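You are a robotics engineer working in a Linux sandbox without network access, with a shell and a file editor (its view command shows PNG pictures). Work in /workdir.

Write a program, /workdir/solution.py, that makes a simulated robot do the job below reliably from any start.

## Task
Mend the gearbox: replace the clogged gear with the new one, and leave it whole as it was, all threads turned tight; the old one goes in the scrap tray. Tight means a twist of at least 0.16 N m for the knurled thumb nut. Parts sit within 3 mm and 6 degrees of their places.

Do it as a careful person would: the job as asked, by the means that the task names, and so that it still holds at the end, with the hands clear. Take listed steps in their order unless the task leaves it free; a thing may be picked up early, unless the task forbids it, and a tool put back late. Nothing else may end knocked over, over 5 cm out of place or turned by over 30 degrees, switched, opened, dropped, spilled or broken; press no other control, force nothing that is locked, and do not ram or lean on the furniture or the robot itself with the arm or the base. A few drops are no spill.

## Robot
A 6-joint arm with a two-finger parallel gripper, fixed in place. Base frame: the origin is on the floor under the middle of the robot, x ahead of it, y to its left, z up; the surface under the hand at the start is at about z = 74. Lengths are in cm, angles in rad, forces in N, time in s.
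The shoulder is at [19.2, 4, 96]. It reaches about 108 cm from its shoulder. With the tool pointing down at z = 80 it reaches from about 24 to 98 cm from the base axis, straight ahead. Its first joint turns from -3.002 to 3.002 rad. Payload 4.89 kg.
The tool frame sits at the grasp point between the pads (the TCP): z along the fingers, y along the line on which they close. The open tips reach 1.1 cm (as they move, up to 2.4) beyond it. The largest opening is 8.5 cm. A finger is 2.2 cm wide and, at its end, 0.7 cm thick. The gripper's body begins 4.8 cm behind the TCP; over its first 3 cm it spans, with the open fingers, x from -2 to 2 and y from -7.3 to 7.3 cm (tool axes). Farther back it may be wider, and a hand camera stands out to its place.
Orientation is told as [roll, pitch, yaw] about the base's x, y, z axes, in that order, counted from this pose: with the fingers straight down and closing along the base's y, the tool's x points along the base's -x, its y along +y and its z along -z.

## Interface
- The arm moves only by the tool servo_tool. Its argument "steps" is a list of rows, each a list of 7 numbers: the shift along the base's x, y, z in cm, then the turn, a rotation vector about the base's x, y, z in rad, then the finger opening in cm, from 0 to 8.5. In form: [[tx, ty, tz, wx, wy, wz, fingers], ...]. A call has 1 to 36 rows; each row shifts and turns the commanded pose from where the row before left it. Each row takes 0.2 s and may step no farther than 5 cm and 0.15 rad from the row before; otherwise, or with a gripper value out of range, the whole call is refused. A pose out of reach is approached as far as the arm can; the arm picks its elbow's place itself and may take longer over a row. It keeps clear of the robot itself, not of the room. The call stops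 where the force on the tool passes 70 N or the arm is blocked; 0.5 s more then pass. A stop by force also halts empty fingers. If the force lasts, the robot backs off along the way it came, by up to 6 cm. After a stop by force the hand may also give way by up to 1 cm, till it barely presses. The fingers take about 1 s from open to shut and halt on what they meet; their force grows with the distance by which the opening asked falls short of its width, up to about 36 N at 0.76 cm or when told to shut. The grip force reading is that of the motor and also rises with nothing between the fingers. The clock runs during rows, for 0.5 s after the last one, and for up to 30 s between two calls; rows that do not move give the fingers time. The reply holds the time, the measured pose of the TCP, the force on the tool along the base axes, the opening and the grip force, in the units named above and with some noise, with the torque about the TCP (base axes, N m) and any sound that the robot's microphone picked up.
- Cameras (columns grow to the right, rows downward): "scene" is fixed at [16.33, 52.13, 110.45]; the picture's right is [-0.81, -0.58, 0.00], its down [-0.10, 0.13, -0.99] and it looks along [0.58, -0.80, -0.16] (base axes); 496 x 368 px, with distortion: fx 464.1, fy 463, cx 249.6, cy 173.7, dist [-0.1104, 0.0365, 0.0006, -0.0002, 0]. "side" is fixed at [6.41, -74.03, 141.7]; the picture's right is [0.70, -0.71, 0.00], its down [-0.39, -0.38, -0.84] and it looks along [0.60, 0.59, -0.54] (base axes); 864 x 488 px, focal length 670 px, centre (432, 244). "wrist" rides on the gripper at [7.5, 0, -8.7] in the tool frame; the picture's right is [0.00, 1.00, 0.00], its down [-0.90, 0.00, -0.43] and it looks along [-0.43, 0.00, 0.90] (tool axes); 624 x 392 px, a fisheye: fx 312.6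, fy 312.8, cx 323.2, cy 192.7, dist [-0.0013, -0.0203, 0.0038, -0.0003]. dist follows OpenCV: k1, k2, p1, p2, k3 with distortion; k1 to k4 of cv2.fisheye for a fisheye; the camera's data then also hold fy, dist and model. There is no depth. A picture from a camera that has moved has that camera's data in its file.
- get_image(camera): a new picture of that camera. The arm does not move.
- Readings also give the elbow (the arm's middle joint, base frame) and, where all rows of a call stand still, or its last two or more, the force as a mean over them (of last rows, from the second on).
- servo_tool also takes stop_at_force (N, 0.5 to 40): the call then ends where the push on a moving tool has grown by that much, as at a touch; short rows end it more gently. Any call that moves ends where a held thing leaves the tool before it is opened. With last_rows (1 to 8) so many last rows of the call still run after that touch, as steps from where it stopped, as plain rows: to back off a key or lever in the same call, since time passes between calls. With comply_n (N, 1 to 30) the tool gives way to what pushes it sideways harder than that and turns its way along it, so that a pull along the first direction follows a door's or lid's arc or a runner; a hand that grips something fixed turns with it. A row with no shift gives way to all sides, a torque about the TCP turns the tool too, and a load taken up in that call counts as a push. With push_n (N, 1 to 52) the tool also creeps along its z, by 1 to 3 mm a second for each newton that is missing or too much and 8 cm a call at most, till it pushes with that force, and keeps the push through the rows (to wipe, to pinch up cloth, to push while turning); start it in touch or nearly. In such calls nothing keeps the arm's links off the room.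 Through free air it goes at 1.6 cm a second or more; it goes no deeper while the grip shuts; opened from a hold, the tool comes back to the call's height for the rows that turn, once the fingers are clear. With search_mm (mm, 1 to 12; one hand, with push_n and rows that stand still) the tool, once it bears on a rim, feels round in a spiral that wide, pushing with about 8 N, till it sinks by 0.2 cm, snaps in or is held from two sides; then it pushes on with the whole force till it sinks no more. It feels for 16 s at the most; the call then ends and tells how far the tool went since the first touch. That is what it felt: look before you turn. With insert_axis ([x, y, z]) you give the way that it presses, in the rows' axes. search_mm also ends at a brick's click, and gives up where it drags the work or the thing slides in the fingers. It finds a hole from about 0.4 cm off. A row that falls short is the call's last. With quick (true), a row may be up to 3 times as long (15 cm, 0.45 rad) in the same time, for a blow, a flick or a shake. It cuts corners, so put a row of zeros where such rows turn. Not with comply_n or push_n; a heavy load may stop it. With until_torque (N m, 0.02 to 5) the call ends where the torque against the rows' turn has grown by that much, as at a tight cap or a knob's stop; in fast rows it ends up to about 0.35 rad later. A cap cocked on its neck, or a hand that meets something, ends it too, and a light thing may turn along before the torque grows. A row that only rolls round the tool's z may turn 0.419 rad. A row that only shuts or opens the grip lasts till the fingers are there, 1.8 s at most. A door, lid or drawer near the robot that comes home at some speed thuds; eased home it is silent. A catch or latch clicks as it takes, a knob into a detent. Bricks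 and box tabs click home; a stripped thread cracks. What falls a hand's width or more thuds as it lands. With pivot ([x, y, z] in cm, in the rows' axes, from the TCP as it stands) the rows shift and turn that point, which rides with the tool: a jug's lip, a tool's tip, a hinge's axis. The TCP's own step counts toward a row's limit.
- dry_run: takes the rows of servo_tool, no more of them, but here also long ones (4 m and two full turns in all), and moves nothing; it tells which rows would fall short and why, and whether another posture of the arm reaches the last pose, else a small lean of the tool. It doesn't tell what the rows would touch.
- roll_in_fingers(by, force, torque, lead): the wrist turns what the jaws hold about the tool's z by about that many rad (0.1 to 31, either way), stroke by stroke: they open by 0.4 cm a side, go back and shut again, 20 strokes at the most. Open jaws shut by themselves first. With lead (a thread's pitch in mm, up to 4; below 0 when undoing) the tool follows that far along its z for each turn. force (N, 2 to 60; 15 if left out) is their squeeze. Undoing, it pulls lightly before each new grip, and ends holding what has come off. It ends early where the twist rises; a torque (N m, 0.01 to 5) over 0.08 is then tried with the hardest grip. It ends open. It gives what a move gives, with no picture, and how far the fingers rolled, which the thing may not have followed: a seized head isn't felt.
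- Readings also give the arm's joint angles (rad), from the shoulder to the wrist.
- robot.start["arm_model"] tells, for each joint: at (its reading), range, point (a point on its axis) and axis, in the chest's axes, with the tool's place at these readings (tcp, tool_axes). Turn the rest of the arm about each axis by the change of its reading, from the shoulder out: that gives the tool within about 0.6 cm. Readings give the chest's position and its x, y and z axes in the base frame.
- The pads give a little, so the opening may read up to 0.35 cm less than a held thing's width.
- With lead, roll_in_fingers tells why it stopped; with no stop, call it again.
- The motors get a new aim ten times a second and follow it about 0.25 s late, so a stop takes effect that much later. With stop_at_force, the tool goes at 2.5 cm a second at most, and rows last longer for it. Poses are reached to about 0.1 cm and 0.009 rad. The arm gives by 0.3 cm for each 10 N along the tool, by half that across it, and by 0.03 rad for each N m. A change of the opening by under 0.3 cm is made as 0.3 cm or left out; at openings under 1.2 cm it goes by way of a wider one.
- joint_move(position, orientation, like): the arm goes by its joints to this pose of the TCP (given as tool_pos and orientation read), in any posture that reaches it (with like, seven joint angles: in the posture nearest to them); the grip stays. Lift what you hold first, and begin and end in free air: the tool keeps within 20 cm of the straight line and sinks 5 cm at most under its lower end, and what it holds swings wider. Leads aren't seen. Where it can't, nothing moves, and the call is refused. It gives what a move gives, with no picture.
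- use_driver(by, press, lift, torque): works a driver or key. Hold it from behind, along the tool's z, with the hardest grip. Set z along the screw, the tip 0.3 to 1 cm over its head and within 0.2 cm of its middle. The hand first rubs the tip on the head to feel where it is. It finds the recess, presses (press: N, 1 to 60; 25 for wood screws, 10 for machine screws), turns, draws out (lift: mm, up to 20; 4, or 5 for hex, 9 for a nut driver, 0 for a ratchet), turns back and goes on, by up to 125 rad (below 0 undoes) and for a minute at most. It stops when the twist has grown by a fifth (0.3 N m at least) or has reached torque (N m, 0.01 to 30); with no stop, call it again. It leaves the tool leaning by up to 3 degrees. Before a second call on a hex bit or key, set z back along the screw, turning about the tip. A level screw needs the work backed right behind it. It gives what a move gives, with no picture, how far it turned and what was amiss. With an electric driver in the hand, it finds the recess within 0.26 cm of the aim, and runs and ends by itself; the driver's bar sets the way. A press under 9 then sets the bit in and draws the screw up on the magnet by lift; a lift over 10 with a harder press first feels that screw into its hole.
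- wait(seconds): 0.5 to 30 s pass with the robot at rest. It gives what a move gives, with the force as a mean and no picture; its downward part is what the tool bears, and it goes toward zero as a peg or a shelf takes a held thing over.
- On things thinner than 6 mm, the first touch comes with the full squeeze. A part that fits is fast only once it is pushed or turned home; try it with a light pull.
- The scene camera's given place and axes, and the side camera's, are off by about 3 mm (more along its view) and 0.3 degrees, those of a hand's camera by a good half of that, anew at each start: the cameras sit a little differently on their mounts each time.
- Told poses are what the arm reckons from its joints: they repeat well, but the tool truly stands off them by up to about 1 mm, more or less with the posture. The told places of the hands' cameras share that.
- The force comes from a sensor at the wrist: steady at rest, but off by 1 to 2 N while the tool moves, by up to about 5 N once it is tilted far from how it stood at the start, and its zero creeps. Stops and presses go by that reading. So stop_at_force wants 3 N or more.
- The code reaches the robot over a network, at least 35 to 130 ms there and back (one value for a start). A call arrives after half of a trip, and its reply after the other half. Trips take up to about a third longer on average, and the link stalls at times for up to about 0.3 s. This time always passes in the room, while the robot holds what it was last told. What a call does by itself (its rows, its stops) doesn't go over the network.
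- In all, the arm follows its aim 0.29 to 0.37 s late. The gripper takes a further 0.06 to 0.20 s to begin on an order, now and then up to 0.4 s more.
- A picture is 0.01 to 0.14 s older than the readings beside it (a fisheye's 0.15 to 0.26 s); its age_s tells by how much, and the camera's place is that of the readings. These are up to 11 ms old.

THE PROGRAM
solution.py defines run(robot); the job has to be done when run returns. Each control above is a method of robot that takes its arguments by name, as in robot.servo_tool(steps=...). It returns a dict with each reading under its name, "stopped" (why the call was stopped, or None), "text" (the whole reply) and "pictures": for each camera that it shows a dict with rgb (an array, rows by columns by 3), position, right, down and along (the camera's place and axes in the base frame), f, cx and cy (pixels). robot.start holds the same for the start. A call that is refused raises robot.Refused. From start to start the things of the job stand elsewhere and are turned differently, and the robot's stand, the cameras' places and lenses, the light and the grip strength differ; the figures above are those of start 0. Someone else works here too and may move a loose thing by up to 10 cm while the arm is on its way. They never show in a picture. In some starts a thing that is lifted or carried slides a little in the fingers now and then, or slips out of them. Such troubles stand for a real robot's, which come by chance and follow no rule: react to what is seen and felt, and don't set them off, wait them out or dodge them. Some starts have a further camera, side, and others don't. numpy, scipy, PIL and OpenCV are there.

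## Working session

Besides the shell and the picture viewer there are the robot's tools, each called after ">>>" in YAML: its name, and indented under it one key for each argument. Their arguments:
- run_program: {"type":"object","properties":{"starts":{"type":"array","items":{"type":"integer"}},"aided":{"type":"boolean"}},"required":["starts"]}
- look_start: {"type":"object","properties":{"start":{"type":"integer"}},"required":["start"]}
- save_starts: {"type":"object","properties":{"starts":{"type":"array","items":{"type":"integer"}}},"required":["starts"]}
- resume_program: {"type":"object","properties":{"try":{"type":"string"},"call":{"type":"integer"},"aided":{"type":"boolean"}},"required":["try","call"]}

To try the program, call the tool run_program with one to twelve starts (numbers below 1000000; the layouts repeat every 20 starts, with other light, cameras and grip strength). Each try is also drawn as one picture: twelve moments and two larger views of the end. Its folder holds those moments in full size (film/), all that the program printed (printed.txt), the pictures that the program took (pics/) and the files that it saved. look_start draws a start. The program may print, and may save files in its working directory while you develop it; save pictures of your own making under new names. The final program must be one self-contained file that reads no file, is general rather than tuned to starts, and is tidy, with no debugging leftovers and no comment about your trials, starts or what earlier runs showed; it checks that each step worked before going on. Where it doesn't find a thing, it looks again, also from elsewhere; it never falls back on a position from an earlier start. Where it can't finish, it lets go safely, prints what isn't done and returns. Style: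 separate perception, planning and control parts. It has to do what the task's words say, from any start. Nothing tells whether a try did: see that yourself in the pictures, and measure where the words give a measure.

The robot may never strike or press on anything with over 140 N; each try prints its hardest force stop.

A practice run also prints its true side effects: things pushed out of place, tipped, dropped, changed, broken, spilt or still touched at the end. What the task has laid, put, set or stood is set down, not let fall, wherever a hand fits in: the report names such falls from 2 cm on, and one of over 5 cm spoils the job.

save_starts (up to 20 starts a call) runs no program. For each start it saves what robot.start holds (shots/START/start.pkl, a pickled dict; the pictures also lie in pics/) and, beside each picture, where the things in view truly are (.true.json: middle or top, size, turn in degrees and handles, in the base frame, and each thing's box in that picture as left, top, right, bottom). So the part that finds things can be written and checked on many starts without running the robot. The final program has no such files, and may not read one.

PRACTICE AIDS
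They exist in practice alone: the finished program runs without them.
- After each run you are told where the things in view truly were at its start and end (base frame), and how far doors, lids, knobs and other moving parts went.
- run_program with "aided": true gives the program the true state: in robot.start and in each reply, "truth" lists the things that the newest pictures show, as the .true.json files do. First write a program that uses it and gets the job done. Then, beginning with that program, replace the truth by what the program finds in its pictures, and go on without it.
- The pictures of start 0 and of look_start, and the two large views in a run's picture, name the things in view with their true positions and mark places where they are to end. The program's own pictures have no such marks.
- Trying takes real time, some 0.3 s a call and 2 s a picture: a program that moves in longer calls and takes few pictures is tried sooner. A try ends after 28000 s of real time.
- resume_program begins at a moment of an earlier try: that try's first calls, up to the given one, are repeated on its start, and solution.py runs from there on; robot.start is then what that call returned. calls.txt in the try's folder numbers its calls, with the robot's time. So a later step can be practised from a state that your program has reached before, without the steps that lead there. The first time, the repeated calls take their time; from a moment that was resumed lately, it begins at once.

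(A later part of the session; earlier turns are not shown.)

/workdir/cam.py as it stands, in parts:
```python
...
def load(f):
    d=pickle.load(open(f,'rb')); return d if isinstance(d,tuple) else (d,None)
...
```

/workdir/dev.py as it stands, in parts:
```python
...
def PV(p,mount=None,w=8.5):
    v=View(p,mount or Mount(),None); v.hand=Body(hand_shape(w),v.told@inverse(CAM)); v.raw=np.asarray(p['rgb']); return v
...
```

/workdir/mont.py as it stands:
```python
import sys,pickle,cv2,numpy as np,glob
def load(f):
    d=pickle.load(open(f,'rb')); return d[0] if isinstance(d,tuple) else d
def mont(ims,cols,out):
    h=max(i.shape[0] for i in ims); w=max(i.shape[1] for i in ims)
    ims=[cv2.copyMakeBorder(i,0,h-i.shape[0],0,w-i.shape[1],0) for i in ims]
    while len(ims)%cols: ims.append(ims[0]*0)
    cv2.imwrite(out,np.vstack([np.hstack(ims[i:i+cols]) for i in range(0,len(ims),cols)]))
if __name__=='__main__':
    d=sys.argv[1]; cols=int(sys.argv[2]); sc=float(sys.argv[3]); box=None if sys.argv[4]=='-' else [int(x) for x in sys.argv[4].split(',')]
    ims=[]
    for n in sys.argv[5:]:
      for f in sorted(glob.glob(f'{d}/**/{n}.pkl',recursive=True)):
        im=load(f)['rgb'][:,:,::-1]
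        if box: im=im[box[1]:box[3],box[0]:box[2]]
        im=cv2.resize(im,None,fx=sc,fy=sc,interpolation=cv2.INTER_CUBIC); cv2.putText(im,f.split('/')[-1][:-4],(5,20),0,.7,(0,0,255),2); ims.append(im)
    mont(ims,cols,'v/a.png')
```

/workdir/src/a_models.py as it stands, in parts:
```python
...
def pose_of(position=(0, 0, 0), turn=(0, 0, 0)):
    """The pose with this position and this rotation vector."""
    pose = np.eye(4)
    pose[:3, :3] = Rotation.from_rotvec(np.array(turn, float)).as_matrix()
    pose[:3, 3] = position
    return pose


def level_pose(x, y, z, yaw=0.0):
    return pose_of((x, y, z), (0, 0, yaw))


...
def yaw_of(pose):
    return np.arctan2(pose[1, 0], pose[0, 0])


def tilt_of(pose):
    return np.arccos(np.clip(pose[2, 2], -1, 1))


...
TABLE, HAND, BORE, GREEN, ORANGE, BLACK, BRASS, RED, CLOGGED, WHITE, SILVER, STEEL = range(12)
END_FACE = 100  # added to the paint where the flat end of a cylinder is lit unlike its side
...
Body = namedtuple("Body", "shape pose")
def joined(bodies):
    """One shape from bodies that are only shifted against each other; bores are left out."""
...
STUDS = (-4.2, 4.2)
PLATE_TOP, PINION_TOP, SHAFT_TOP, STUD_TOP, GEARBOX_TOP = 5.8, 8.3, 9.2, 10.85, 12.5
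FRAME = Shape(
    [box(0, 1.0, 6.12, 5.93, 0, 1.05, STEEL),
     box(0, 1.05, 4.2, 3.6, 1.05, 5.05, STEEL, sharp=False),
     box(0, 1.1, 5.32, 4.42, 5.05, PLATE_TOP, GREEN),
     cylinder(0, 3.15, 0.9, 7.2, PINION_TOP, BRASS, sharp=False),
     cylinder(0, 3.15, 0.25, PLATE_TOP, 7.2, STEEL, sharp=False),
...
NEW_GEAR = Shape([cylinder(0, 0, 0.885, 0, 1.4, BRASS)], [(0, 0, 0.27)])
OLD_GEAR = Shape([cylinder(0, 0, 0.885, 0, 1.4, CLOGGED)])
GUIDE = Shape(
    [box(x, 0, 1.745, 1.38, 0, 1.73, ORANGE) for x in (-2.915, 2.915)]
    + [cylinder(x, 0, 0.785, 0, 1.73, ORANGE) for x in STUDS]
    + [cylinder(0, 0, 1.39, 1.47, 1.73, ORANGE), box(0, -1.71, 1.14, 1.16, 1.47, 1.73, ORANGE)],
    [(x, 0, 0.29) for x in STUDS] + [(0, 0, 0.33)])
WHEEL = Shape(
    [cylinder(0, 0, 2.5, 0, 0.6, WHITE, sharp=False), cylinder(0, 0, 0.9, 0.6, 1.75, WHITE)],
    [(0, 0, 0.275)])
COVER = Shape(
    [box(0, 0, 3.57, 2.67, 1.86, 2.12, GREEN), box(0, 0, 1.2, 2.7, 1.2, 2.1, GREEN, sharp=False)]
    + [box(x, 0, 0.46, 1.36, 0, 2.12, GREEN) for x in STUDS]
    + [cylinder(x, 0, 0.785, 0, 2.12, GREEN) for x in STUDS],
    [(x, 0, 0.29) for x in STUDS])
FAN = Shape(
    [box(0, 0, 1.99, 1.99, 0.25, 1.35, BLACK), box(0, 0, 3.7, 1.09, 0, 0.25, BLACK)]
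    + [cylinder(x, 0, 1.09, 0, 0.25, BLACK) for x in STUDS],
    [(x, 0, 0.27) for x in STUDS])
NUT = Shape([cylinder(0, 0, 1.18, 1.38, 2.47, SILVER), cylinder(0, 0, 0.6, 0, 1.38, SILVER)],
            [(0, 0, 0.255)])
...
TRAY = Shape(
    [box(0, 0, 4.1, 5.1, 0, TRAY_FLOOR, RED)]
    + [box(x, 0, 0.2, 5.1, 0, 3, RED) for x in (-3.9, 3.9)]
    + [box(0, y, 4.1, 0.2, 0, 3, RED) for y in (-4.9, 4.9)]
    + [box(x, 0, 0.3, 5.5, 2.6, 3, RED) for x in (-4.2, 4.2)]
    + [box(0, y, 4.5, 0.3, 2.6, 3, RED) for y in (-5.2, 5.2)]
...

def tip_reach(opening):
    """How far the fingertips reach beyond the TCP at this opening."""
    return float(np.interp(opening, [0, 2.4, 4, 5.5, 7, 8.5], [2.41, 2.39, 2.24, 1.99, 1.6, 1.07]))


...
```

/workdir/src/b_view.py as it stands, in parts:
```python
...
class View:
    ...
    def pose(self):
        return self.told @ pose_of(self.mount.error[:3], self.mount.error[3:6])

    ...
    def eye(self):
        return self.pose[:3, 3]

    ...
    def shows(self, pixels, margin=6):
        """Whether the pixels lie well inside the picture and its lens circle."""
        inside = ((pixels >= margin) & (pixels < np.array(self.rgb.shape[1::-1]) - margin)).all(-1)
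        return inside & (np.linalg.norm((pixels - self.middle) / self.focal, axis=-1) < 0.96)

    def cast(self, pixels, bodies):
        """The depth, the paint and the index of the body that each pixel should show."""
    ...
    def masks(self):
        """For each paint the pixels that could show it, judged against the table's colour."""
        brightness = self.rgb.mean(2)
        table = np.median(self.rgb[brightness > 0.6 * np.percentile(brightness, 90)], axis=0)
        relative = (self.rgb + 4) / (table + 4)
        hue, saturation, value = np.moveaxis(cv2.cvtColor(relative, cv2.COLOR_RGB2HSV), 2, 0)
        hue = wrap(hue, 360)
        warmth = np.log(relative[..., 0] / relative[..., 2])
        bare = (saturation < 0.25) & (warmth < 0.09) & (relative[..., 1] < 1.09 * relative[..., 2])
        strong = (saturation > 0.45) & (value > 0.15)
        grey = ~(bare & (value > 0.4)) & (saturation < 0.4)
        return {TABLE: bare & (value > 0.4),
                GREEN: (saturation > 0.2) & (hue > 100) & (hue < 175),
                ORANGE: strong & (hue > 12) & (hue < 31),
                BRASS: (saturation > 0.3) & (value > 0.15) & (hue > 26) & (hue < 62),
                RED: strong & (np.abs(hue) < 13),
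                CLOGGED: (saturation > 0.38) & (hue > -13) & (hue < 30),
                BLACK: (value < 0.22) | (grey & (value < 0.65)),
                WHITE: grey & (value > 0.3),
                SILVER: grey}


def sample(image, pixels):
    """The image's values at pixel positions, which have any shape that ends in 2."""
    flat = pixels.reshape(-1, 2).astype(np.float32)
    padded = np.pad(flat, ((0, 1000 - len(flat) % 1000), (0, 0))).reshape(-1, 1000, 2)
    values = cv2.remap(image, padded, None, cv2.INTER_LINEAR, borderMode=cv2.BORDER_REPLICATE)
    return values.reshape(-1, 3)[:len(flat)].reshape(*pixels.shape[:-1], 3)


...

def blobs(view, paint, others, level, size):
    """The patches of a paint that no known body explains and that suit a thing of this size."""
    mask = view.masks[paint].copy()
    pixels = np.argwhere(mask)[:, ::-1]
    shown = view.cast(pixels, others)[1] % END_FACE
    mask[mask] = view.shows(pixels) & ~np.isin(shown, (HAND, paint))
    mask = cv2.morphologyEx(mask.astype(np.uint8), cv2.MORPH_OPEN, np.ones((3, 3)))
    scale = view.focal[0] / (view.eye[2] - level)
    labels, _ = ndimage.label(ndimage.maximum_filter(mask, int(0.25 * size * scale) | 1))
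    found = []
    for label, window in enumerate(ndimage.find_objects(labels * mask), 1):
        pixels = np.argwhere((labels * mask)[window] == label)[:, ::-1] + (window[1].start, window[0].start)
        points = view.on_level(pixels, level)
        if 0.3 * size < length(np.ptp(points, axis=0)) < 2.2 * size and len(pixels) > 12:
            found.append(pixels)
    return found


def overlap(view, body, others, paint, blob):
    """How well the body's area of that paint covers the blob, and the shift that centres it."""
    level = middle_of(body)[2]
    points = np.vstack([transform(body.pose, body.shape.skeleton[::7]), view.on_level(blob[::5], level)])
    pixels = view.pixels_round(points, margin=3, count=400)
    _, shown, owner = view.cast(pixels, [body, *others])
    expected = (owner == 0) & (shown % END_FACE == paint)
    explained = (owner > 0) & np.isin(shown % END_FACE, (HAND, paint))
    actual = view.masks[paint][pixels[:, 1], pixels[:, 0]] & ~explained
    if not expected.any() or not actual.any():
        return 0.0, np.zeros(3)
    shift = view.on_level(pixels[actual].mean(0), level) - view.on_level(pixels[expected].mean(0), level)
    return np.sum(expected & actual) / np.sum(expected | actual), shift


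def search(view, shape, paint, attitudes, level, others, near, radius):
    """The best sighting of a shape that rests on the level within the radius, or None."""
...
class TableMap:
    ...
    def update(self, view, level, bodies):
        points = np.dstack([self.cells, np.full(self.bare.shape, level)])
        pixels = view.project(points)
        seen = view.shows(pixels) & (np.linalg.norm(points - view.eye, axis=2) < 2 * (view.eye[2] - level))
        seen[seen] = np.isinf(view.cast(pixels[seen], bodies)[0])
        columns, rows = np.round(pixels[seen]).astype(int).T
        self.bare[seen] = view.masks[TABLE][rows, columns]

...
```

View /workdir/v/a.png

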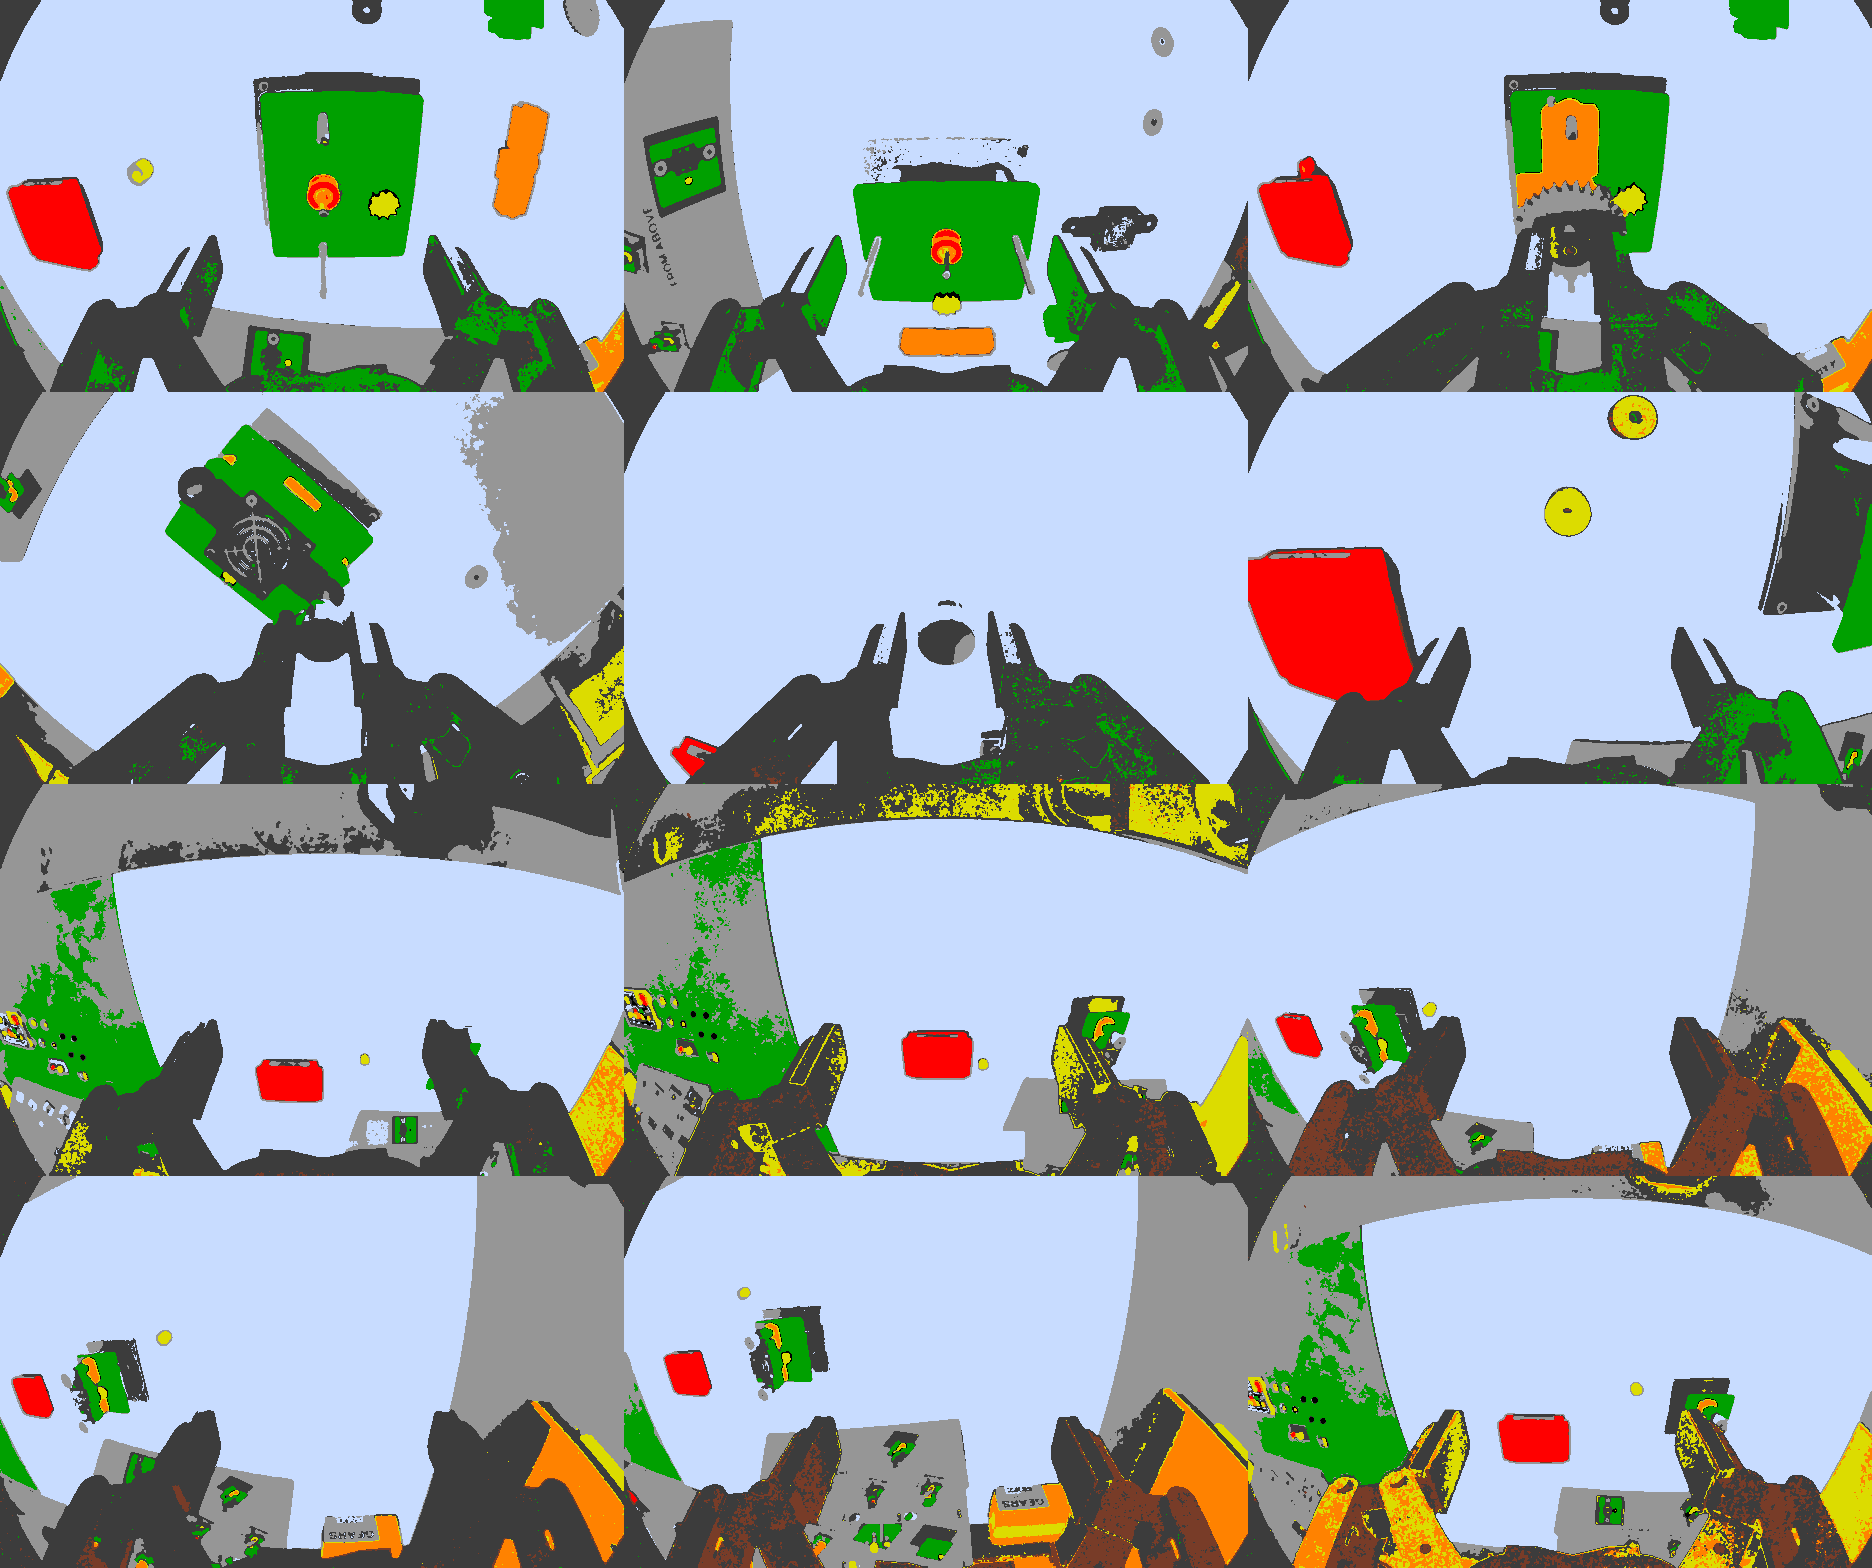

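```bash
cd /workdir && python3 - <<'E'
s=open('src/b_view.py').read()
s=s.replace("GREEN: (saturation > 0.2) & (hue > 100) & (hue < 175),","GREEN: (saturation > 0.2) & (value > 0.16) & (hue > 100) & (hue < 175),")
s=s.replace("CLOGGED: (saturation > 0.38) & (hue > -13) & (hue < 30),","CLOGGED: (saturation > 0.38) & (value > 0.1) & (hue > -13) & (hue < 38),")
s=s.replace('''def blobs(view, paint, others, level, size):''','''def may_pass_for(shown, paint):
    """Whether a known body that shows these paints could be taken for a thing of that paint."""
    shown = shown % END_FACE
    return (shown == paint) | ~np.isin(shown, (TABLE, GREEN, ORANGE))


def blobs(view, paint, others, level, size):''')
s=s.replace('''    shown = view.cast(pixels, others)[1] % END_FACE
    mask[mask] = view.shows(pixels) & ~np.isin(shown, (HAND, paint))
''','''    mask[mask] = view.shows(pixels) & ~may_pass_for(view.cast(pixels, others)[1], paint)
''')
s=s.replace("explained = (owner > 0) & np.isin(shown % END_FACE, (HAND, paint))","explained = (owner > 0) & may_pass_for(shown, paint)")
s=s.replace('''        seen[seen] = np.isinf(view.cast(pixels[seen], bodies)[0])
''','''        seen[seen] = np.isinf(view.cast(pixels[seen], bodies)[0]) & (sample(view.rgb, pixels[seen])[:, 1] < 250)
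''')
open('src/b_view.py','w').write(s)
s=open('src/a_models.py').read()
s=s.replace('''def tip_reach(opening):''','''# How a part is held: the middle between the pads in the part's frame, the width there, and the
# axis of the part along which the fingers close (None for any way across a round part).
Hold = namedtuple("Hold", "point width axis")

# holds: the first is the usual one, with the TCP `height` over the part's foot. symmetry: how
# often the part repeats in one turn. seat_yaw: the hand's yaw against the gearbox at the seat.
# entry: the top of what the part slides onto. leans: the turns about x in which it can rest.
Kind = namedtuple("Kind", "shape paint holds height symmetry seat_yaw entry leans")

QUARTER, HALF, ROUND = np.pi / 2, np.pi, 64
GEAR_HOLDS = [Hold((0, 0, 0.7), 1.78, None)]
NEW_GEAR_KIND = Kind(NEW_GEAR, BRASS, GEAR_HOLDS, 2.65, ROUND, 1.05, SHAFT_TOP, (0, QUARTER))
OLD_GEAR_KIND = NEW_GEAR_KIND._replace(shape=OLD_GEAR, paint=CLOGGED)
GUIDE_KIND = Kind(GUIDE, ORANGE, [Hold((2.4, 0, 0.9), 2.8, 1), Hold((2.4, 0, 0.87), 1.73, 2)],
                  3.0, 1, 0, STUD_TOP, (0, HALF, -QUARTER, QUARTER))
WHEEL_KIND = Kind(WHEEL, WHITE, [Hold((0, 0, 1.3), 1.8, None), Hold((0, 0, 0.3), 5.05, None)],
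                  3.2, 32, 0, SHAFT_TOP, (0, HALF, 2.52))
COVER_KIND = Kind(COVER, GREEN, [Hold((0, 0, 1.65), 5.4, 1), Hold((4.2, 0, 1.06), 2.12, 2)],
                  3.4, 2, 0, STUD_TOP, (0, HALF, QUARTER))
FAN_KIND = Kind(FAN, BLACK, [Hold((0, 0, 0.75), 4.0, 1), Hold((0, 0, 0.68), 1.35, 2)],
                2.5, 2, 0, STUD_TOP, (0, HALF, QUARTER))
NUT_KIND = Kind(NUT, SILVER, [Hold((0, 0, 1.92), 2.35, None), Hold((0, 0, 0.4), 1.2, None)],
                3.75, ROUND, 0, STUD_TOP, (0, HALF, QUARTER))

# From the bottom up: each part's name, kind and seat on the gearbox.
STACK = [("clogged gear", OLD_GEAR_KIND, (0, 0, PLATE_TOP)),
         ("filament guide", GUIDE_KIND, (0, 0, PLATE_TOP)),
         ("large gear", WHEEL_KIND, (0, 0, 7.55)),
         ("gear cover", COVER_KIND, (0, 0, 7.55)),
         ("fan bracket", FAN_KIND, (0, 0, 9.7)),
         ("first thumb nut", NUT_KIND, (STUDS[1], 0, 10.0)),
         ("second thumb nut", NUT_KIND, (STUDS[0], 0, 10.0))]


def attitudes(leans, symmetry):
    """Rotations, some 15 degrees apart, that cover the ways in which a thing can rest."""
    found = []
    for lean in leans:
        span = 2 * np.pi / (symmetry if np.isclose(lean % HALF, 0) else 1)
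        found += [level_pose(0, 0, 0, yaw) @ pose_of(turn=(lean, 0, 0)) for yaw in np.arange(0, span, 0.262)]
    return found


def tip_reach(opening):''')
open('src/a_models.py','w').write(s)
E
cat > t1.py <<'E'
from dev import *
import json
GB=joined([Body(FRAME,np.eye(4))]+[Body(k.shape,pose_of(p)) for n,k,p in STACK])
for i in range(20):
    v=PV(pickle.load(open(f'shots/{i}/start.pkl','rb'))['pictures']['wrist']); T={}
    for f in glob.glob(f'/workdir/shots/{i}/pics/*.true.json'):
        for t in json.load(open(f))['things']: T[t['name']]=np.array(t.get('centre',t.get('top')) or [0,0,0])[:2]
    t0=time.time(); near=np.array([60,-15.])
    g=search(v,GB,GREEN,attitudes([0],1),74,[],near,100); t1=time.time(); o=[Body(GB,g.pose)] if g else []
    tr=search(v,TRAY,RED,attitudes([0],2),74,o,near,100); t2=time.time(); o+=[Body(TRAY,tr.pose)] if tr else []
    n=search(v,NEW_GEAR,BRASS,attitudes([0,QUARTER],ROUND),74,o,near,40); t3=time.time()
    f=lambda s,t:'   none' if s is None else f'{(s.pose[:2,3]-t).round(1)} y{yaw_of(s.pose):.2f} t{tilt_of(s.pose):.1f} e{s.edges:.2f} c{s.colour:.2f}'
    print(i,f(g,T['gear cover']),'|',f(tr,T['gear cover']+(6,-30)),'|',f(n,T['new gear']),np.round([t1-t0,t2-t1,t3-t2],1))
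E
python3 t1.py
```

```text
0    none | [-0.6  0.5] y0.03 t0.0 e0.80 c0.87 | [-0.6  0.6] y0.26 t1.6 e0.96 c0.85 [0.2 1.  0.1]
1    none | [0.1 0.8] y0.03 t0.0 e0.69 c0.85 |    none [0. 1. 0.]
2 [0.2 0.4] y0.00 t0.0 e0.95 c0.84 | [0.8 0.3] y-0.00 t0.0 e0.88 c1.00 | [0.5 0.6] y0.00 t0.0 e0.86 c0.89 [6.5 1.  0.6]
3 [0.3 0.2] y-0.00 t0.0 e0.98 c0.79 | [0.2 0.6] y-0.01 t0.0 e0.71 c0.94 | [0.1 0.2] y0.00 t0.0 e0.93 c0.87 [3.4 1.  0.3]
4    none | [ 0.4 -0.3] y-0.00 t0.0 e0.68 c0.89 | [-0.8  0.4] y0.87 t1.6 e0.95 c0.82 [0.  1.  0.1]
5 [0.  0.2] y0.00 t0.0 e0.94 c0.80 | [0.6 0.2] y-0.00 t0.0 e0.85 c0.98 | [-0.6 -0.3] y1.99 t1.6 e0.87 c0.87 [6.6 0.9 0.6]
6 [-0.1  0.1] y-0.00 t0.0 e0.96 c0.82 | [0.1 0.5] y-0.01 t0.0 e0.86 c0.95 | [-0.1  0. ] y0.00 t0.0 e0.94 c0.94 [3.3 1.  0.2]
7 [-0.3  0.2] y-0.00 t0.0 e0.98 c0.83 | [-0.4  0.4] y0.05 t0.0 e0.93 c0.93 | [-0.2  0.1] y0.00 t0.0 e0.95 c0.91 [4.3 0.9 0.4]
8 [-0.2  0.1] y-0.00 t0.0 e0.93 c0.77 | [-0.   0.8] y0.03 t0.0 e0.86 c0.95 | [-0.5  0.8] y0.52 t1.6 e0.86 c0.93 [6.7 1.  0.3]
9 [-0.2  0.1] y-0.00 t0.0 e0.97 c0.80 | [-0.1  0.7] y0.01 t0.0 e0.80 c0.98 | [-0.1  0. ] y0.00 t0.0 e0.93 c0.96 [4.3 1.  0.5]
10 [-0.2  0.5] y0.00 t0.0 e0.95 c0.74 | [-0.4  1.1] y3.11 t0.0 e0.83 c0.89 |    none [3.5 1.1 0. ]
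11 [-0.1 -0.1] y0.00 t0.0 e0.96 c0.76 | [-0.1  0.1] y0.10 t0.0 e0.82 c0.98 | [-0.1 -0.3] y0.00 t0.0 e0.93 c0.92 [3.6 1.  0.5]
12 [ 0.2 -0.1] y-0.00 t0.0 e0.94 c0.81 | [0.5 0.2] y0.12 t0.0 e0.79 c0.97 | [21.4 28.2] y-2.79 t1.6 e0.75 c0.47 [6.7 1.  0.5]
13 [-0.2  0.2] y-0.00 t0.0 e0.97 c0.84 | [-0.1  0.9] y0.10 t0.0 e0.77 c0.96 | [-0.2  0.1] y-3.06 t1.6 e0.84 c0.90 [4.5 1.  0.8]
14 [0.1 0.3] y-0.00 t0.0 e0.97 c0.82 | [-0.4  0.9] y-0.00 t0.0 e0.90 c0.96 | [-0.9  0.4] y1.91 t1.6 e0.88 c0.84 [5.8 1.  0.6]
15 [-0.  -0.3] y-0.01 t0.0 e0.96 c0.81 | [ 0.3 -0.2] y-0.00 t0.0 e0.84 c0.98 | [-1.1  0. ] y1.67 t1.6 e0.85 c0.82 [4.7 1.  0.5]
16 [-0.2  0.2] y-0.00 t0.0 e0.95 c0.65 | [-0.5  0.8] y-0.02 t0.0 e0.92 c0.96 | [-0.1  0.2] y0.00 t0.0 e0.93 c0.93 [3.7 0.9 0.4]
17 [-0.3  0.2] y-0.00 t0.0 e0.98 c0.84 | [-0.2  0.8] y0.04 t0.0 e0.80 c0.92 | [-0.3  0.1] y0.00 t0.0 e0.96 c0.91 [6.6 1.  0.1]
18 [0.1 0.3] y0.00 t0.0 e0.97 c0.78 | [0.5 0.7] y0.05 t0.0 e0.88 c0.94 | [-0.6  0.4] y2.03 t1.6 e0.87 c0.58 [3.4 1.1 0.3]
19    none | [0.1 0.3] y-0.03 t0.0 e0.81 c0.94 | [-0.1  0.1] y0.00 t0.0 e0.96 c0.88 [3.2 0.9 0.1]
```

```bash
cd /workdir && for r in 005 012 014; do echo == $r; sed -n '/^def run/,$p' runs/${r}_start0/solution.py; done; grep -n -i "nut\|STOP" runs/012_start0/printed.txt | head -40; tail -30 runs/014_start0/printed.txt | cut -c1-170
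```

```text
== 005
def run(robot):
    a=Arm(robot)
    G=np.array([63.,-15,0])
    a.move(G+[0,0,95],R0)
    for k,(dx,park) in enumerate([(-4.2,[48,-28]),(4.2,[48,-22])]):
        unscrew(a,G+[dx,0,0],f'n{k}_')
        a.to_yaw(0); a.pic(f'n{k}held')
        a.move(park+[a.p[2]]); a.move(park+[78.5],hold=1); a.pic(f'n{k}low')
        a.move(park+[77],step=.1,stop_at_force=3); a.show('down'); a.grip(4); a.pic(f'n{k}put'); a.move(park+[92]); a.pic(f'n{k}left'); print(tr(a.lp,'nut'))
    a.move(G+[0,0,92],g=8.5,hold=2); a.pic('end')
== 012
def run(robot):
    a=Arm(robot)
    G=np.array([63.,-15,0])
    a.move([48.03,-1.02,92],R0,g=6.8); a.move([48.03,-1.02,77.5],hold=2); a.pic('cover_at'); a.grip(0); a.pic('cover_grip'); a.move([48.03,-1.02,90]); a.move(G+[0,0,90]); a.move(G+[0,0.03,88.9],hold=2); a.pic('cover_over')
    a.move(G+[0,0.03,84.3],step=.15,stop_at_force=5); a.show('cover seat'); a.grip(6.5); a.rel([0,0,6],hold=2); a.pic('cover_left'); print(tr(a.lp,'cover'))
    a.move([47.95,-11.9,92],R0,g=5.5); a.move([47.95,-11.9,76.5],hold=2); a.pic('fan_at'); a.grip(0); a.pic('fan_grip'); a.move([47.95,-11.9,89]); a.move(G+[0,0,89]); a.move(G+[0,0.03,87.9],hold=2); a.pic('fan_over')
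    a.move(G+[0,0.03,85.5],step=.15,stop_at_force=5); a.show('fan seat'); a.grip(5.5); a.rel([0,0,6],hold=2); a.pic('fan_left'); print(tr(a.lp,'fan'))
    for k,(dx,park) in enumerate([(-4.2,[47.98,-28.02]),(4.2,[48,-22.03])]):
        a.move(park+[92],R0,g=3.6); a.move(park+[77.75],hold=2); a.pic(f'nut{k}_at'); a.grip(0); a.move(park+[90]); a.move(G+[dx,0.03,90]); a.spin(a.q6+2.85); a.move(G+[dx,0.03,89.2],hold=2); a.pic(f'nut{k}_over')
        a.move(G+[dx,0.03,87.8],step=.1,stop_at_force=4); a.show('touch'); a.pic(f'nut{k}_touch'); print(tr(a.lp,'nut'))
        z=a.pos[2]
        a.rel([0,0,-.12])
        for i in range(9):
            if i==0:
                for j in range(4): a.spin(-1.42,dz=-.023); a.show('  q')
            else: a.spin(a.q6-2.85,dz=-.09,until_torque=.12,astep=.4 if i<5 else .2); a.show('turn')
            if a.last['stopped']: break
            if i<2:
                z=a.pos[2]; a.rel([0,0,.3],hold=3); a.show('   pull'); a.rel([0,0,-.3])
            a.grip(3.5); a.spin(a.q6+2.85); a.grip(0)
        a.wait(); a.show('after')
        for j in range(6 if k==0 else 14):
            a.spin(-.04); a.wait(); a.show('  more')
        a.grip(3.5); a.pic(f'nut{k}_end'); print(tr(a.lp,'nut'))
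        a.grip(0)
        for j in range(5):
            a.spin(.012); a.wait(); a.show('  back')
        a.grip(3.5); a.rel([0,0,4]); a.to_yaw(0)
== 014
def run(robot):
    a=Arm(robot); a.g=3.5
    G=np.array([63.,-15,0])
    def st(tag,k,rows,**kw):
        y0=a.yaw; a.grip(0,1); a.servo(rows,**kw); t=a.last; y1=a.yaw; a.grip(3.3); a.pic('x')
        print(tag,'ang',round(np.degrees(y1-y0),1),'tz',t['ft_torque'][2],(t['stopped'] or '')[:18],tr(a.lp,'nut')[k][1])
    rot=lambda w,n:[[0,0,0,0,0,w,0]]*n
    a.move(G+[4.2,0.05,91],R0); a.move(G+[4.2,0.05,87.7],hold=2)
    for i in range(5): st('tight',1,rot(-.03,3))
    st('tight slow',1,rot(-.03,20)); st('tight fast',1,rot(-.3,3));  st('tight fast',1,rot(-.3,3))
    for i in range(8): st('loose',1,rot(.05,3))
    for i in range(12): st('retight',1,rot(-.05,3))
    a.rel([0,0,4]); a.to_yaw(0)
    a.move(G+[-4.2,0.05,91],R0); a.move(G+[-4.2,0.05,87.7],hold=2)
    for T in [.1,.13,.16,.19,.22,.25,.28]: st(f'loose {T}',0,rot(.03,4),until_torque=T)
1:STOP stopped in row 29: the force on the tool changed by as much as was ask
4:STOP stopped in row 15: the force on the tool changed by as much as was ask
7:STOP stopped in row 12: the force on the tool changed by as much as was ask
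21:STOP stopped in row 20: the torque grew by the amount asked; the commanded pose is now the measured one
36:STOP stopped in row 12: the force on the tool changed by as much as was ask
50:STOP stopped in row 20: the torque grew by the amount asked; the commanded pose is now the measured one
tight slow ang -34.6 tz 0.15  -123.0
tight fast ang -51.3 tz 0.1  -127.0
tight fast ang -51.4 tz 0.15  -128.0
loose ang 8.0 tz -0.19  -126.0
loose ang 8.3 tz -0.19  -117.0
loose ang 8.6 tz -0.16  -109.0
loose ang 8.7 tz -0.1  -100.0
loose ang 8.6 tz -0.08  -91.0
loose ang 8.3 tz -0.05  -83.0
loose ang 8.4 tz -0.04  -74.0
loose ang 8.2 tz -0.03  -66.0
retight ang -8.6 tz 0.05  -74.0
retight ang -8.4 tz 0.07  -83.0
retight ang -8.6 tz 0.07  -91.0
retight ang -8.6 tz 0.11  -97.0
retight ang -8.4 tz 0.15  -103.0
retight ang -7.8 tz 0.21  -110.0
retight ang -8.2 tz 0.28  -116.0
retight ang -8.0 tz 0.21  -119.0
retight ang -8.1 tz 0.19  -120.0
retight ang -7.7 tz 0.28  -121.0
retight ang -9.0 tz 0.21  -124.0
retight ang -8.5 tz 0.08  -124.0
loose 0.1 ang 5.6 tz 0.08 stopped in row 4:  -85.0
loose 0.13 ang 7.0 tz -0.02  -78.0
loose 0.16 ang 6.9 tz -0.02  -71.0
loose 0.19 ang 6.8 tz -0.04  -64.0
loose 0.22 ang 6.9 tz -0.03  -57.0
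loose 0.25 ang 6.7 tz -0.02  -50.0
loose 0.28 ang 7.1 tz 0.0  -43.0
```

```bash
cd /workdir && sed -n '/^def unscrew/,/^def run/p' runs/005_start0/solution.py; sed -n 7,36p runs/012_start0/printed.txt | cut -c1-175; sed -n 1,30p runs/005_start0/printed.txt | cut -c1-175
```

```text
def unscrew(a,P,tag):
    a.move(P+[0,0,92],R0,g=4)
    a.spin(a.q6-2.85); a.move(P+[0,0,87.75],hold=2); a.show('at')
    for i in range(14):
        a.grip(0,2); a.show('grip')
        if i==0:
            for j in range(6):
                a.spin(.03); a.show('  small')
        a.spin(a.q6+2.85,dz=0.08*5.7/6.283); a.wait(); a.show('turned')
        z=a.p[2]
        a.rel([0,0,.2],hold=3); a.show('pull'); a.pic(f'{tag}{i}'); print(tr(a.lp,'nut'))
        if a.last['mean force'][2]>-2.5: break
        a.rel([0,0,-.2]); a.grip(3.5); a.spin(a.q6-2.85)
    a.rel([0,0,3],step=.3); a.show('up'); a.pic(tag+'up'); print(tr(a.lp,'nut'))
def run(robot):
STOP stopped in row 12: the force on the tool changed by as much as was ask
touch t 1034.0 [58.79, -14.92, 88.27] e [0.0, 0.0, 0.0] [0.005, -0.002, 2.328] F [-0.9, -0.8, 0.9] T [0.13, -0.12, -0.03] w 2.32 36.0 
[([58.8, -14.9, 85.7], 33.0, 0), ([48.0, -22.0, 75.2], -102.0, 0)]
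  q t 1036.3 [58.83, -14.93, 88.25] e [0.04, -0.01, 0.12] [0.0, -0.002, 0.906] F [-0.9, -1.1, 2.9] T [0.11, -0.15, 0.04] w 2.32 35.8 
  q t 1037.9 [58.84, -14.96, 88.22] e [0.05, -0.04, 0.12] [0.001, -0.005, -0.513] F [0.7, -3.2, 2.6] T [0.13, -0.08, 0.03] w 2.32 35.5 
  q t 1039.4 [58.8, -14.96, 88.2] e [0.01, -0.04, 0.12] [0.002, -0.009, -1.93] F [-2.4, -3.7, 5.5] T [0.14, -0.1, 0.01] w 2.32 35.8 
  q t 1040.9 [58.79, -14.93, 88.18] e [0.0, -0.01, 0.12] [0.002, -0.009, 2.928] F [-4.0, -1.9, 5.9] T [0.13, -0.17, 0.01] w 2.32 35.4 
   pull t 1042.4 [58.79, -14.93, 88.19] e [0.0, -0.01, -0.17] [0.0, -0.01, 2.928] F [-2.84, -2.94, -1.46] T [0.12, -0.2, -0.03] w 2.32 36.0 
turn t 1053.5 [58.78, -14.93, 87.93] e [-0.01, -0.01, -0.04] [0.003, -0.007, 2.907] F [-3.0, -2.3, 2.7] T [0.06, -0.16, 0.0] w 2.37 35.9 
   pull t 1054.9 [58.78, -14.93, 87.93] e [-0.01, -0.01, -0.34] [0.002, -0.008, 2.907] F [-1.42, -3.88, -4.26] T [0.18, -0.2, -0.01] w 2.37 35.6 
turn t 1066.4 [58.77, -14.93, 87.76] e [-0.02, -0.01, -0.12] [0.001, -0.009, 2.908] F [-3.2, -2.3, 1.0] T [0.08, -0.18, 0.02] w 2.32 35.6 
turn t 1076.2 [58.79, -14.93, 87.64] e [0.0, -0.01, -0.15] [0.0, -0.007, 2.904] F [-3.4, -2.5, 4.2] T [0.14, -0.17, -0.01] w 2.37 35.6 
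turn t 1086.3 [58.79, -14.94, 87.48] e [0.0, -0.02, -0.22] [0.0, -0.002, 2.913] F [-1.2, -0.3, 3.3] T [0.08, -0.15, 0.02] w 2.32 35.9 
turn t 1098.9 [58.81, -14.95, 87.41] e [0.02, -0.03, -0.2] [0.002, -0.005, 2.911] F [-1.0, -0.6, 0.1] T [0.08, -0.16, 0.03] w 2.37 35.9 
STOP stopped in row 20: the torque grew by the amount asked; the commanded pose is now the measured one
turn t 1110.0 [58.79, -14.94, 87.44] e [0.0, 0.0, 0.0] [0.0, -0.007, -1.316] F [-1.2, -0.9, 0.4] T [0.06, -0.13, -0.12] w 2.32 35.7 
after t 1111.0 [58.79, -14.94, 87.44] e [0.0, 0.0, 0.0] [0.0, -0.007, -1.312] F [-0.97, -0.54, 0.25] T [0.12, -0.18, -0.04] w 2.32 35.6 
  more t 1112.9 [58.79, -14.94, 87.44] e [0.0, 0.0, 0.0] [0.0, -0.007, -1.355] F [-0.82, -1.07, -0.01] T [0.12, -0.06, 0.04] w 2.32 35.8 
  more t 1114.8 [58.79, -14.94, 87.44] e [0.0, 0.0, 0.0] [0.0, -0.007, -1.393] F [-1.11, -0.6, 0.06] T [0.15, -0.23, 0.05] w 2.32 35.7 
  more t 1116.7 [58.79, -14.94, 87.44] e [0.0, 0.0, 0.0] [0.0, -0.007, -1.435] F [-0.96, -0.38, 0.43] T [0.09, -0.26, 0.03] w 2.32 35.3 
  more t 1118.5 [58.79, -14.94, 87.44] e [0.0, 0.0, 0.0] [0.0, -0.007, -1.47] F [-1.11, -0.71, 0.28] T [0.05, -0.15, 0.03] w 2.32 36.0 
  more t 1120.4 [58.79, -14.94, 87.44] e [0.0, 0.0, 0.0] [0.0, -0.007, -1.513] F [-0.9, -0.94, 0.74] T [0.2, -0.19, 0.04] w 2.32 36.3 
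  more t 1122.3 [58.79, -14.94, 87.44] e [0.0, 0.0, 0.0] [0.0, -0.007, -1.553] F [-0.74, -0.49, 0.53] T [0.01, -0.12, 0.06] w 2.32 35.7 
[([58.8, -14.9, 85.2], 10.0, 0), ([48.0, -22.0, 75.2], -102.0, 0)]
  back t 1126.9 [58.79, -14.95, 87.45] e [0.0, -0.01, 0.01] [0.0, -0.007, -1.545] F [-0.65, -0.38, 0.66] T [-0.08, -0.03, -0.02] w 2.32 35.7 
  back t 1128.8 [58.79, -14.94, 87.45] e [0.0, 0.0, 0.01] [0.0, -0.007, -1.534] F [-0.68, -0.35, 0.66] T [-0.01, -0.01, -0.07] w 2.32 35.8 
  back t 1130.7 [58.79, -14.94, 87.45] e [0.0, 0.0, 0.01] [0.0, -0.007, -1.519] F [-0.66, -0.35, 0.39] T [0.18, -0.15, -0.05] w 2.32 35.6 
  back t 1132.6 [58.79, -14.95, 87.45] e [0.0, -0.01, 0.01] [0.0, -0.007, -1.51] F [-0.72, -0.34, 0.31] T [0.03, -0.15, -0.04] w 2.32 36.0 
  back t 1134.5 [58.79, -14.95, 87.45] e [0.0, -0.01, 0.01] [-0.002, -0.007, -1.494] F [-0.84, -0.3, 0.24] T [0.13, -0.25, -0.05] w 2.32 35.7 
STOP stopped in row 12: the force on the tool changed by as much as was ask
at t 9.2 [58.79, -14.98, 87.72] e [-0.01, 0.02, -0.03] [-0.003, 0.0, 2.911] F [-0.07, -0.28, -0.43] T [0.05, -0.06, -0.01] w 4.03 0.1 
grip t 10.6 [58.79, -14.95, 87.73] e [-0.01, 0.05, -0.02] [-0.003, 0.0, 2.911] F [0.0, 0.4, 0.34] T [0.06, -0.04, 0.03] w 2.32 36.0 
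  small t 11.4 [58.79, -14.95, 87.73] e [-0.01, 0.05, -0.02] [-0.003, 0.0, 2.935] F [0.5, 0.2, 0.2] T [-0.02, 0.03, -0.02] w 2.32 36.1 
  small t 12.2 [58.79, -14.95, 87.73] e [-0.01, 0.05, -0.02] [-0.003, 0.0, 2.969] F [-0.4, 0.0, 0.3] T [0.05, -0.11, -0.06] w 2.32 35.7 
  small t 13.1 [58.79, -14.95, 87.73] e [-0.01, 0.05, -0.02] [-0.003, 0.0, 2.997] F [0.2, 0.7, -0.2] T [0.0, -0.03, -0.06] w 2.32 35.5 
  small t 13.9 [58.79, -14.95, 87.73] e [-0.01, 0.05, -0.02] [-0.004, 0.0, 3.028] F [0.1, 0.1, 0.1] T [0.11, -0.05, -0.05] w 2.32 36.4 
  small t 14.8 [58.79, -14.96, 87.74] e [-0.01, 0.04, -0.01] [-0.003, 0.0, 3.058] F [-0.1, 0.3, -0.2] T [-0.03, 0.0, -0.05] w 2.32 35.7 
  small t 15.7 [58.79, -14.96, 87.74] e [-0.01, 0.04, -0.01] [-0.005, 0.0, 3.087] F [-0.6, -0.2, 0.2] T [-0.06, -0.04, -0.03] w 2.32 35.6 
turned t 20.2 [58.81, -14.93, 87.79] e [0.01, 0.07, -0.03] [-0.002, 0.002, 2.325] F [0.0, -0.68, -0.12] T [0.04, 0.04, 0.03] w 2.32 35.4 
pull t 21.6 [58.81, -14.93, 87.79] e [0.01, 0.07, -0.23] [-0.002, 0.002, 2.325] F [0.56, -0.85, -5.92] T [0.06, 0.04, 0.02] w 2.32 35.7 
[([58.8, -14.9, 85.3], -124.0, 0), ([67.2, -15.0, 85.2], -90.0, 0)]
grip t 29.0 [58.8, -14.93, 87.81] e [0.0, 0.07, -0.01] [0.003, 0.002, 2.909] F [-0.15, -0.15, -0.07] T [0.07, -0.04, -0.04] w 2.37 35.2 
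turned t 33.7 [58.8, -14.94, 87.9] e [0.0, 0.06, 0.0] [0.004, 0.0, 2.332] F [-0.14, -0.68, 0.01] T [0.08, 0.02, 0.05] w 2.37 35.8 
pull t 35.1 [58.8, -14.94, 87.9] e [0.0, 0.06, -0.2] [0.004, 0.0, 2.332] F [0.22, -0.85, -3.0] T [0.07, -0.01, 0.04] w 2.37 36.2 
[([58.8, -14.9, 85.4], -157.0, 0), ([67.2, -15.0, 85.2], -90.0, 0)]
grip t 42.3 [58.83, -14.94, 87.83] e [0.03, 0.06, -0.07] [-0.003, -0.002, 2.915] F [0.57, 0.9, 0.23] T [0.04, 0.03, -0.01] w 2.32 35.9 
turned t 47.0 [58.8, -14.95, 87.91] e [0.0, 0.05, -0.06] [0.0, 0.0, 2.328] F [0.05, -0.33, 2.43] T [0.07, 0.08, -0.02] w 2.32 35.9 
pull t 48.5 [58.8, -14.95, 87.91] e [0.0, 0.05, -0.26] [0.0, 0.0, 2.325] F [0.59, -0.79, -2.91] T [0.05, 0.04, 0.03] w 2.32 35.9 
[([58.8, -14.9, 85.4], 169.0, 0), ([67.2, -15.0, 85.2], -90.0, 0)]
grip t 55.5 [58.82, -14.95, 87.84] e [0.02, 0.05, -0.13] [-0.002, -0.003, 2.909] F [0.25, 0.31, 0.11] T [0.09, 0.03, -0.03] w 2.37 35.7 
turned t 60.1 [58.84, -14.94, 87.88] e [0.04, 0.06, -0.16] [-0.002, -0.004, 2.332] F [-0.51, -0.38, 2.18] T [0.09, -0.03, -0.02] w 2.37 35.7 
pull t 61.6 [58.84, -14.94, 87.88] e [0.04, 0.06, -0.36] [-0.002, -0.004, 2.328] F [-0.03, -0.8, -3.22] T [0.06, -0.01, 0.02] w 2.37 35.8 
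[([58.8, -14.9, 85.5], 135.0, 0), ([67.2, -15.0, 85.2], -90.0, 0)]
grip t 69.0 [58.8, -14.95, 87.82] e [0.0, 0.05, -0.22] [-0.002, -0.004, 2.916] F [0.36, 0.38, 0.01] T [-0.02, 0.0, 0.02] w 2.37 35.7 
turned t 73.7 [58.82, -14.95, 87.88] e [0.02, 0.05, -0.23] [-0.002, 0.0, 2.325] F [-0.5, -0.13, 2.22] T [0.01, -0.06, 0.01] w 2.32 35.9 
pull t 75.1 [58.82, -14.95, 87.88] e [0.02, 0.05, -0.43] [-0.002, -0.002, 2.319] F [0.03, -0.53, -3.12] T [0.04, -0.04, 0.02] w 2.32 35.8 
[([58.8, -15.0, 85.6], 100.0, 0), ([67.2, -15.0, 85.2], -90.0, 0)]
grip t 82.5 [58.85, -14.92, 87.8] e [0.05, 0.08, -0.31] [-0.002, -0.002, 2.91] F [0.09, 0.02, -0.51] T [0.11, -0.02, 0.0] w 2.37 35.4 
turned t 87.2 [58.83, -14.96, 87.88] e [0.03, 0.04, -0.31] [0.0, 0.0, 2.33] F [-0.05, -0.45, -0.58] T [0.02, -0.03, 0.01] w 2.37 35.9 
pull t 88.7 [58.83, -14.96, 87.88] e [0.03, 0.04, -0.51] [0.0, 0.0, 2.33] F [0.2, -0.84, -5.66] T [0.09, -0.05, 0.01] w 2.37 35.2 
```

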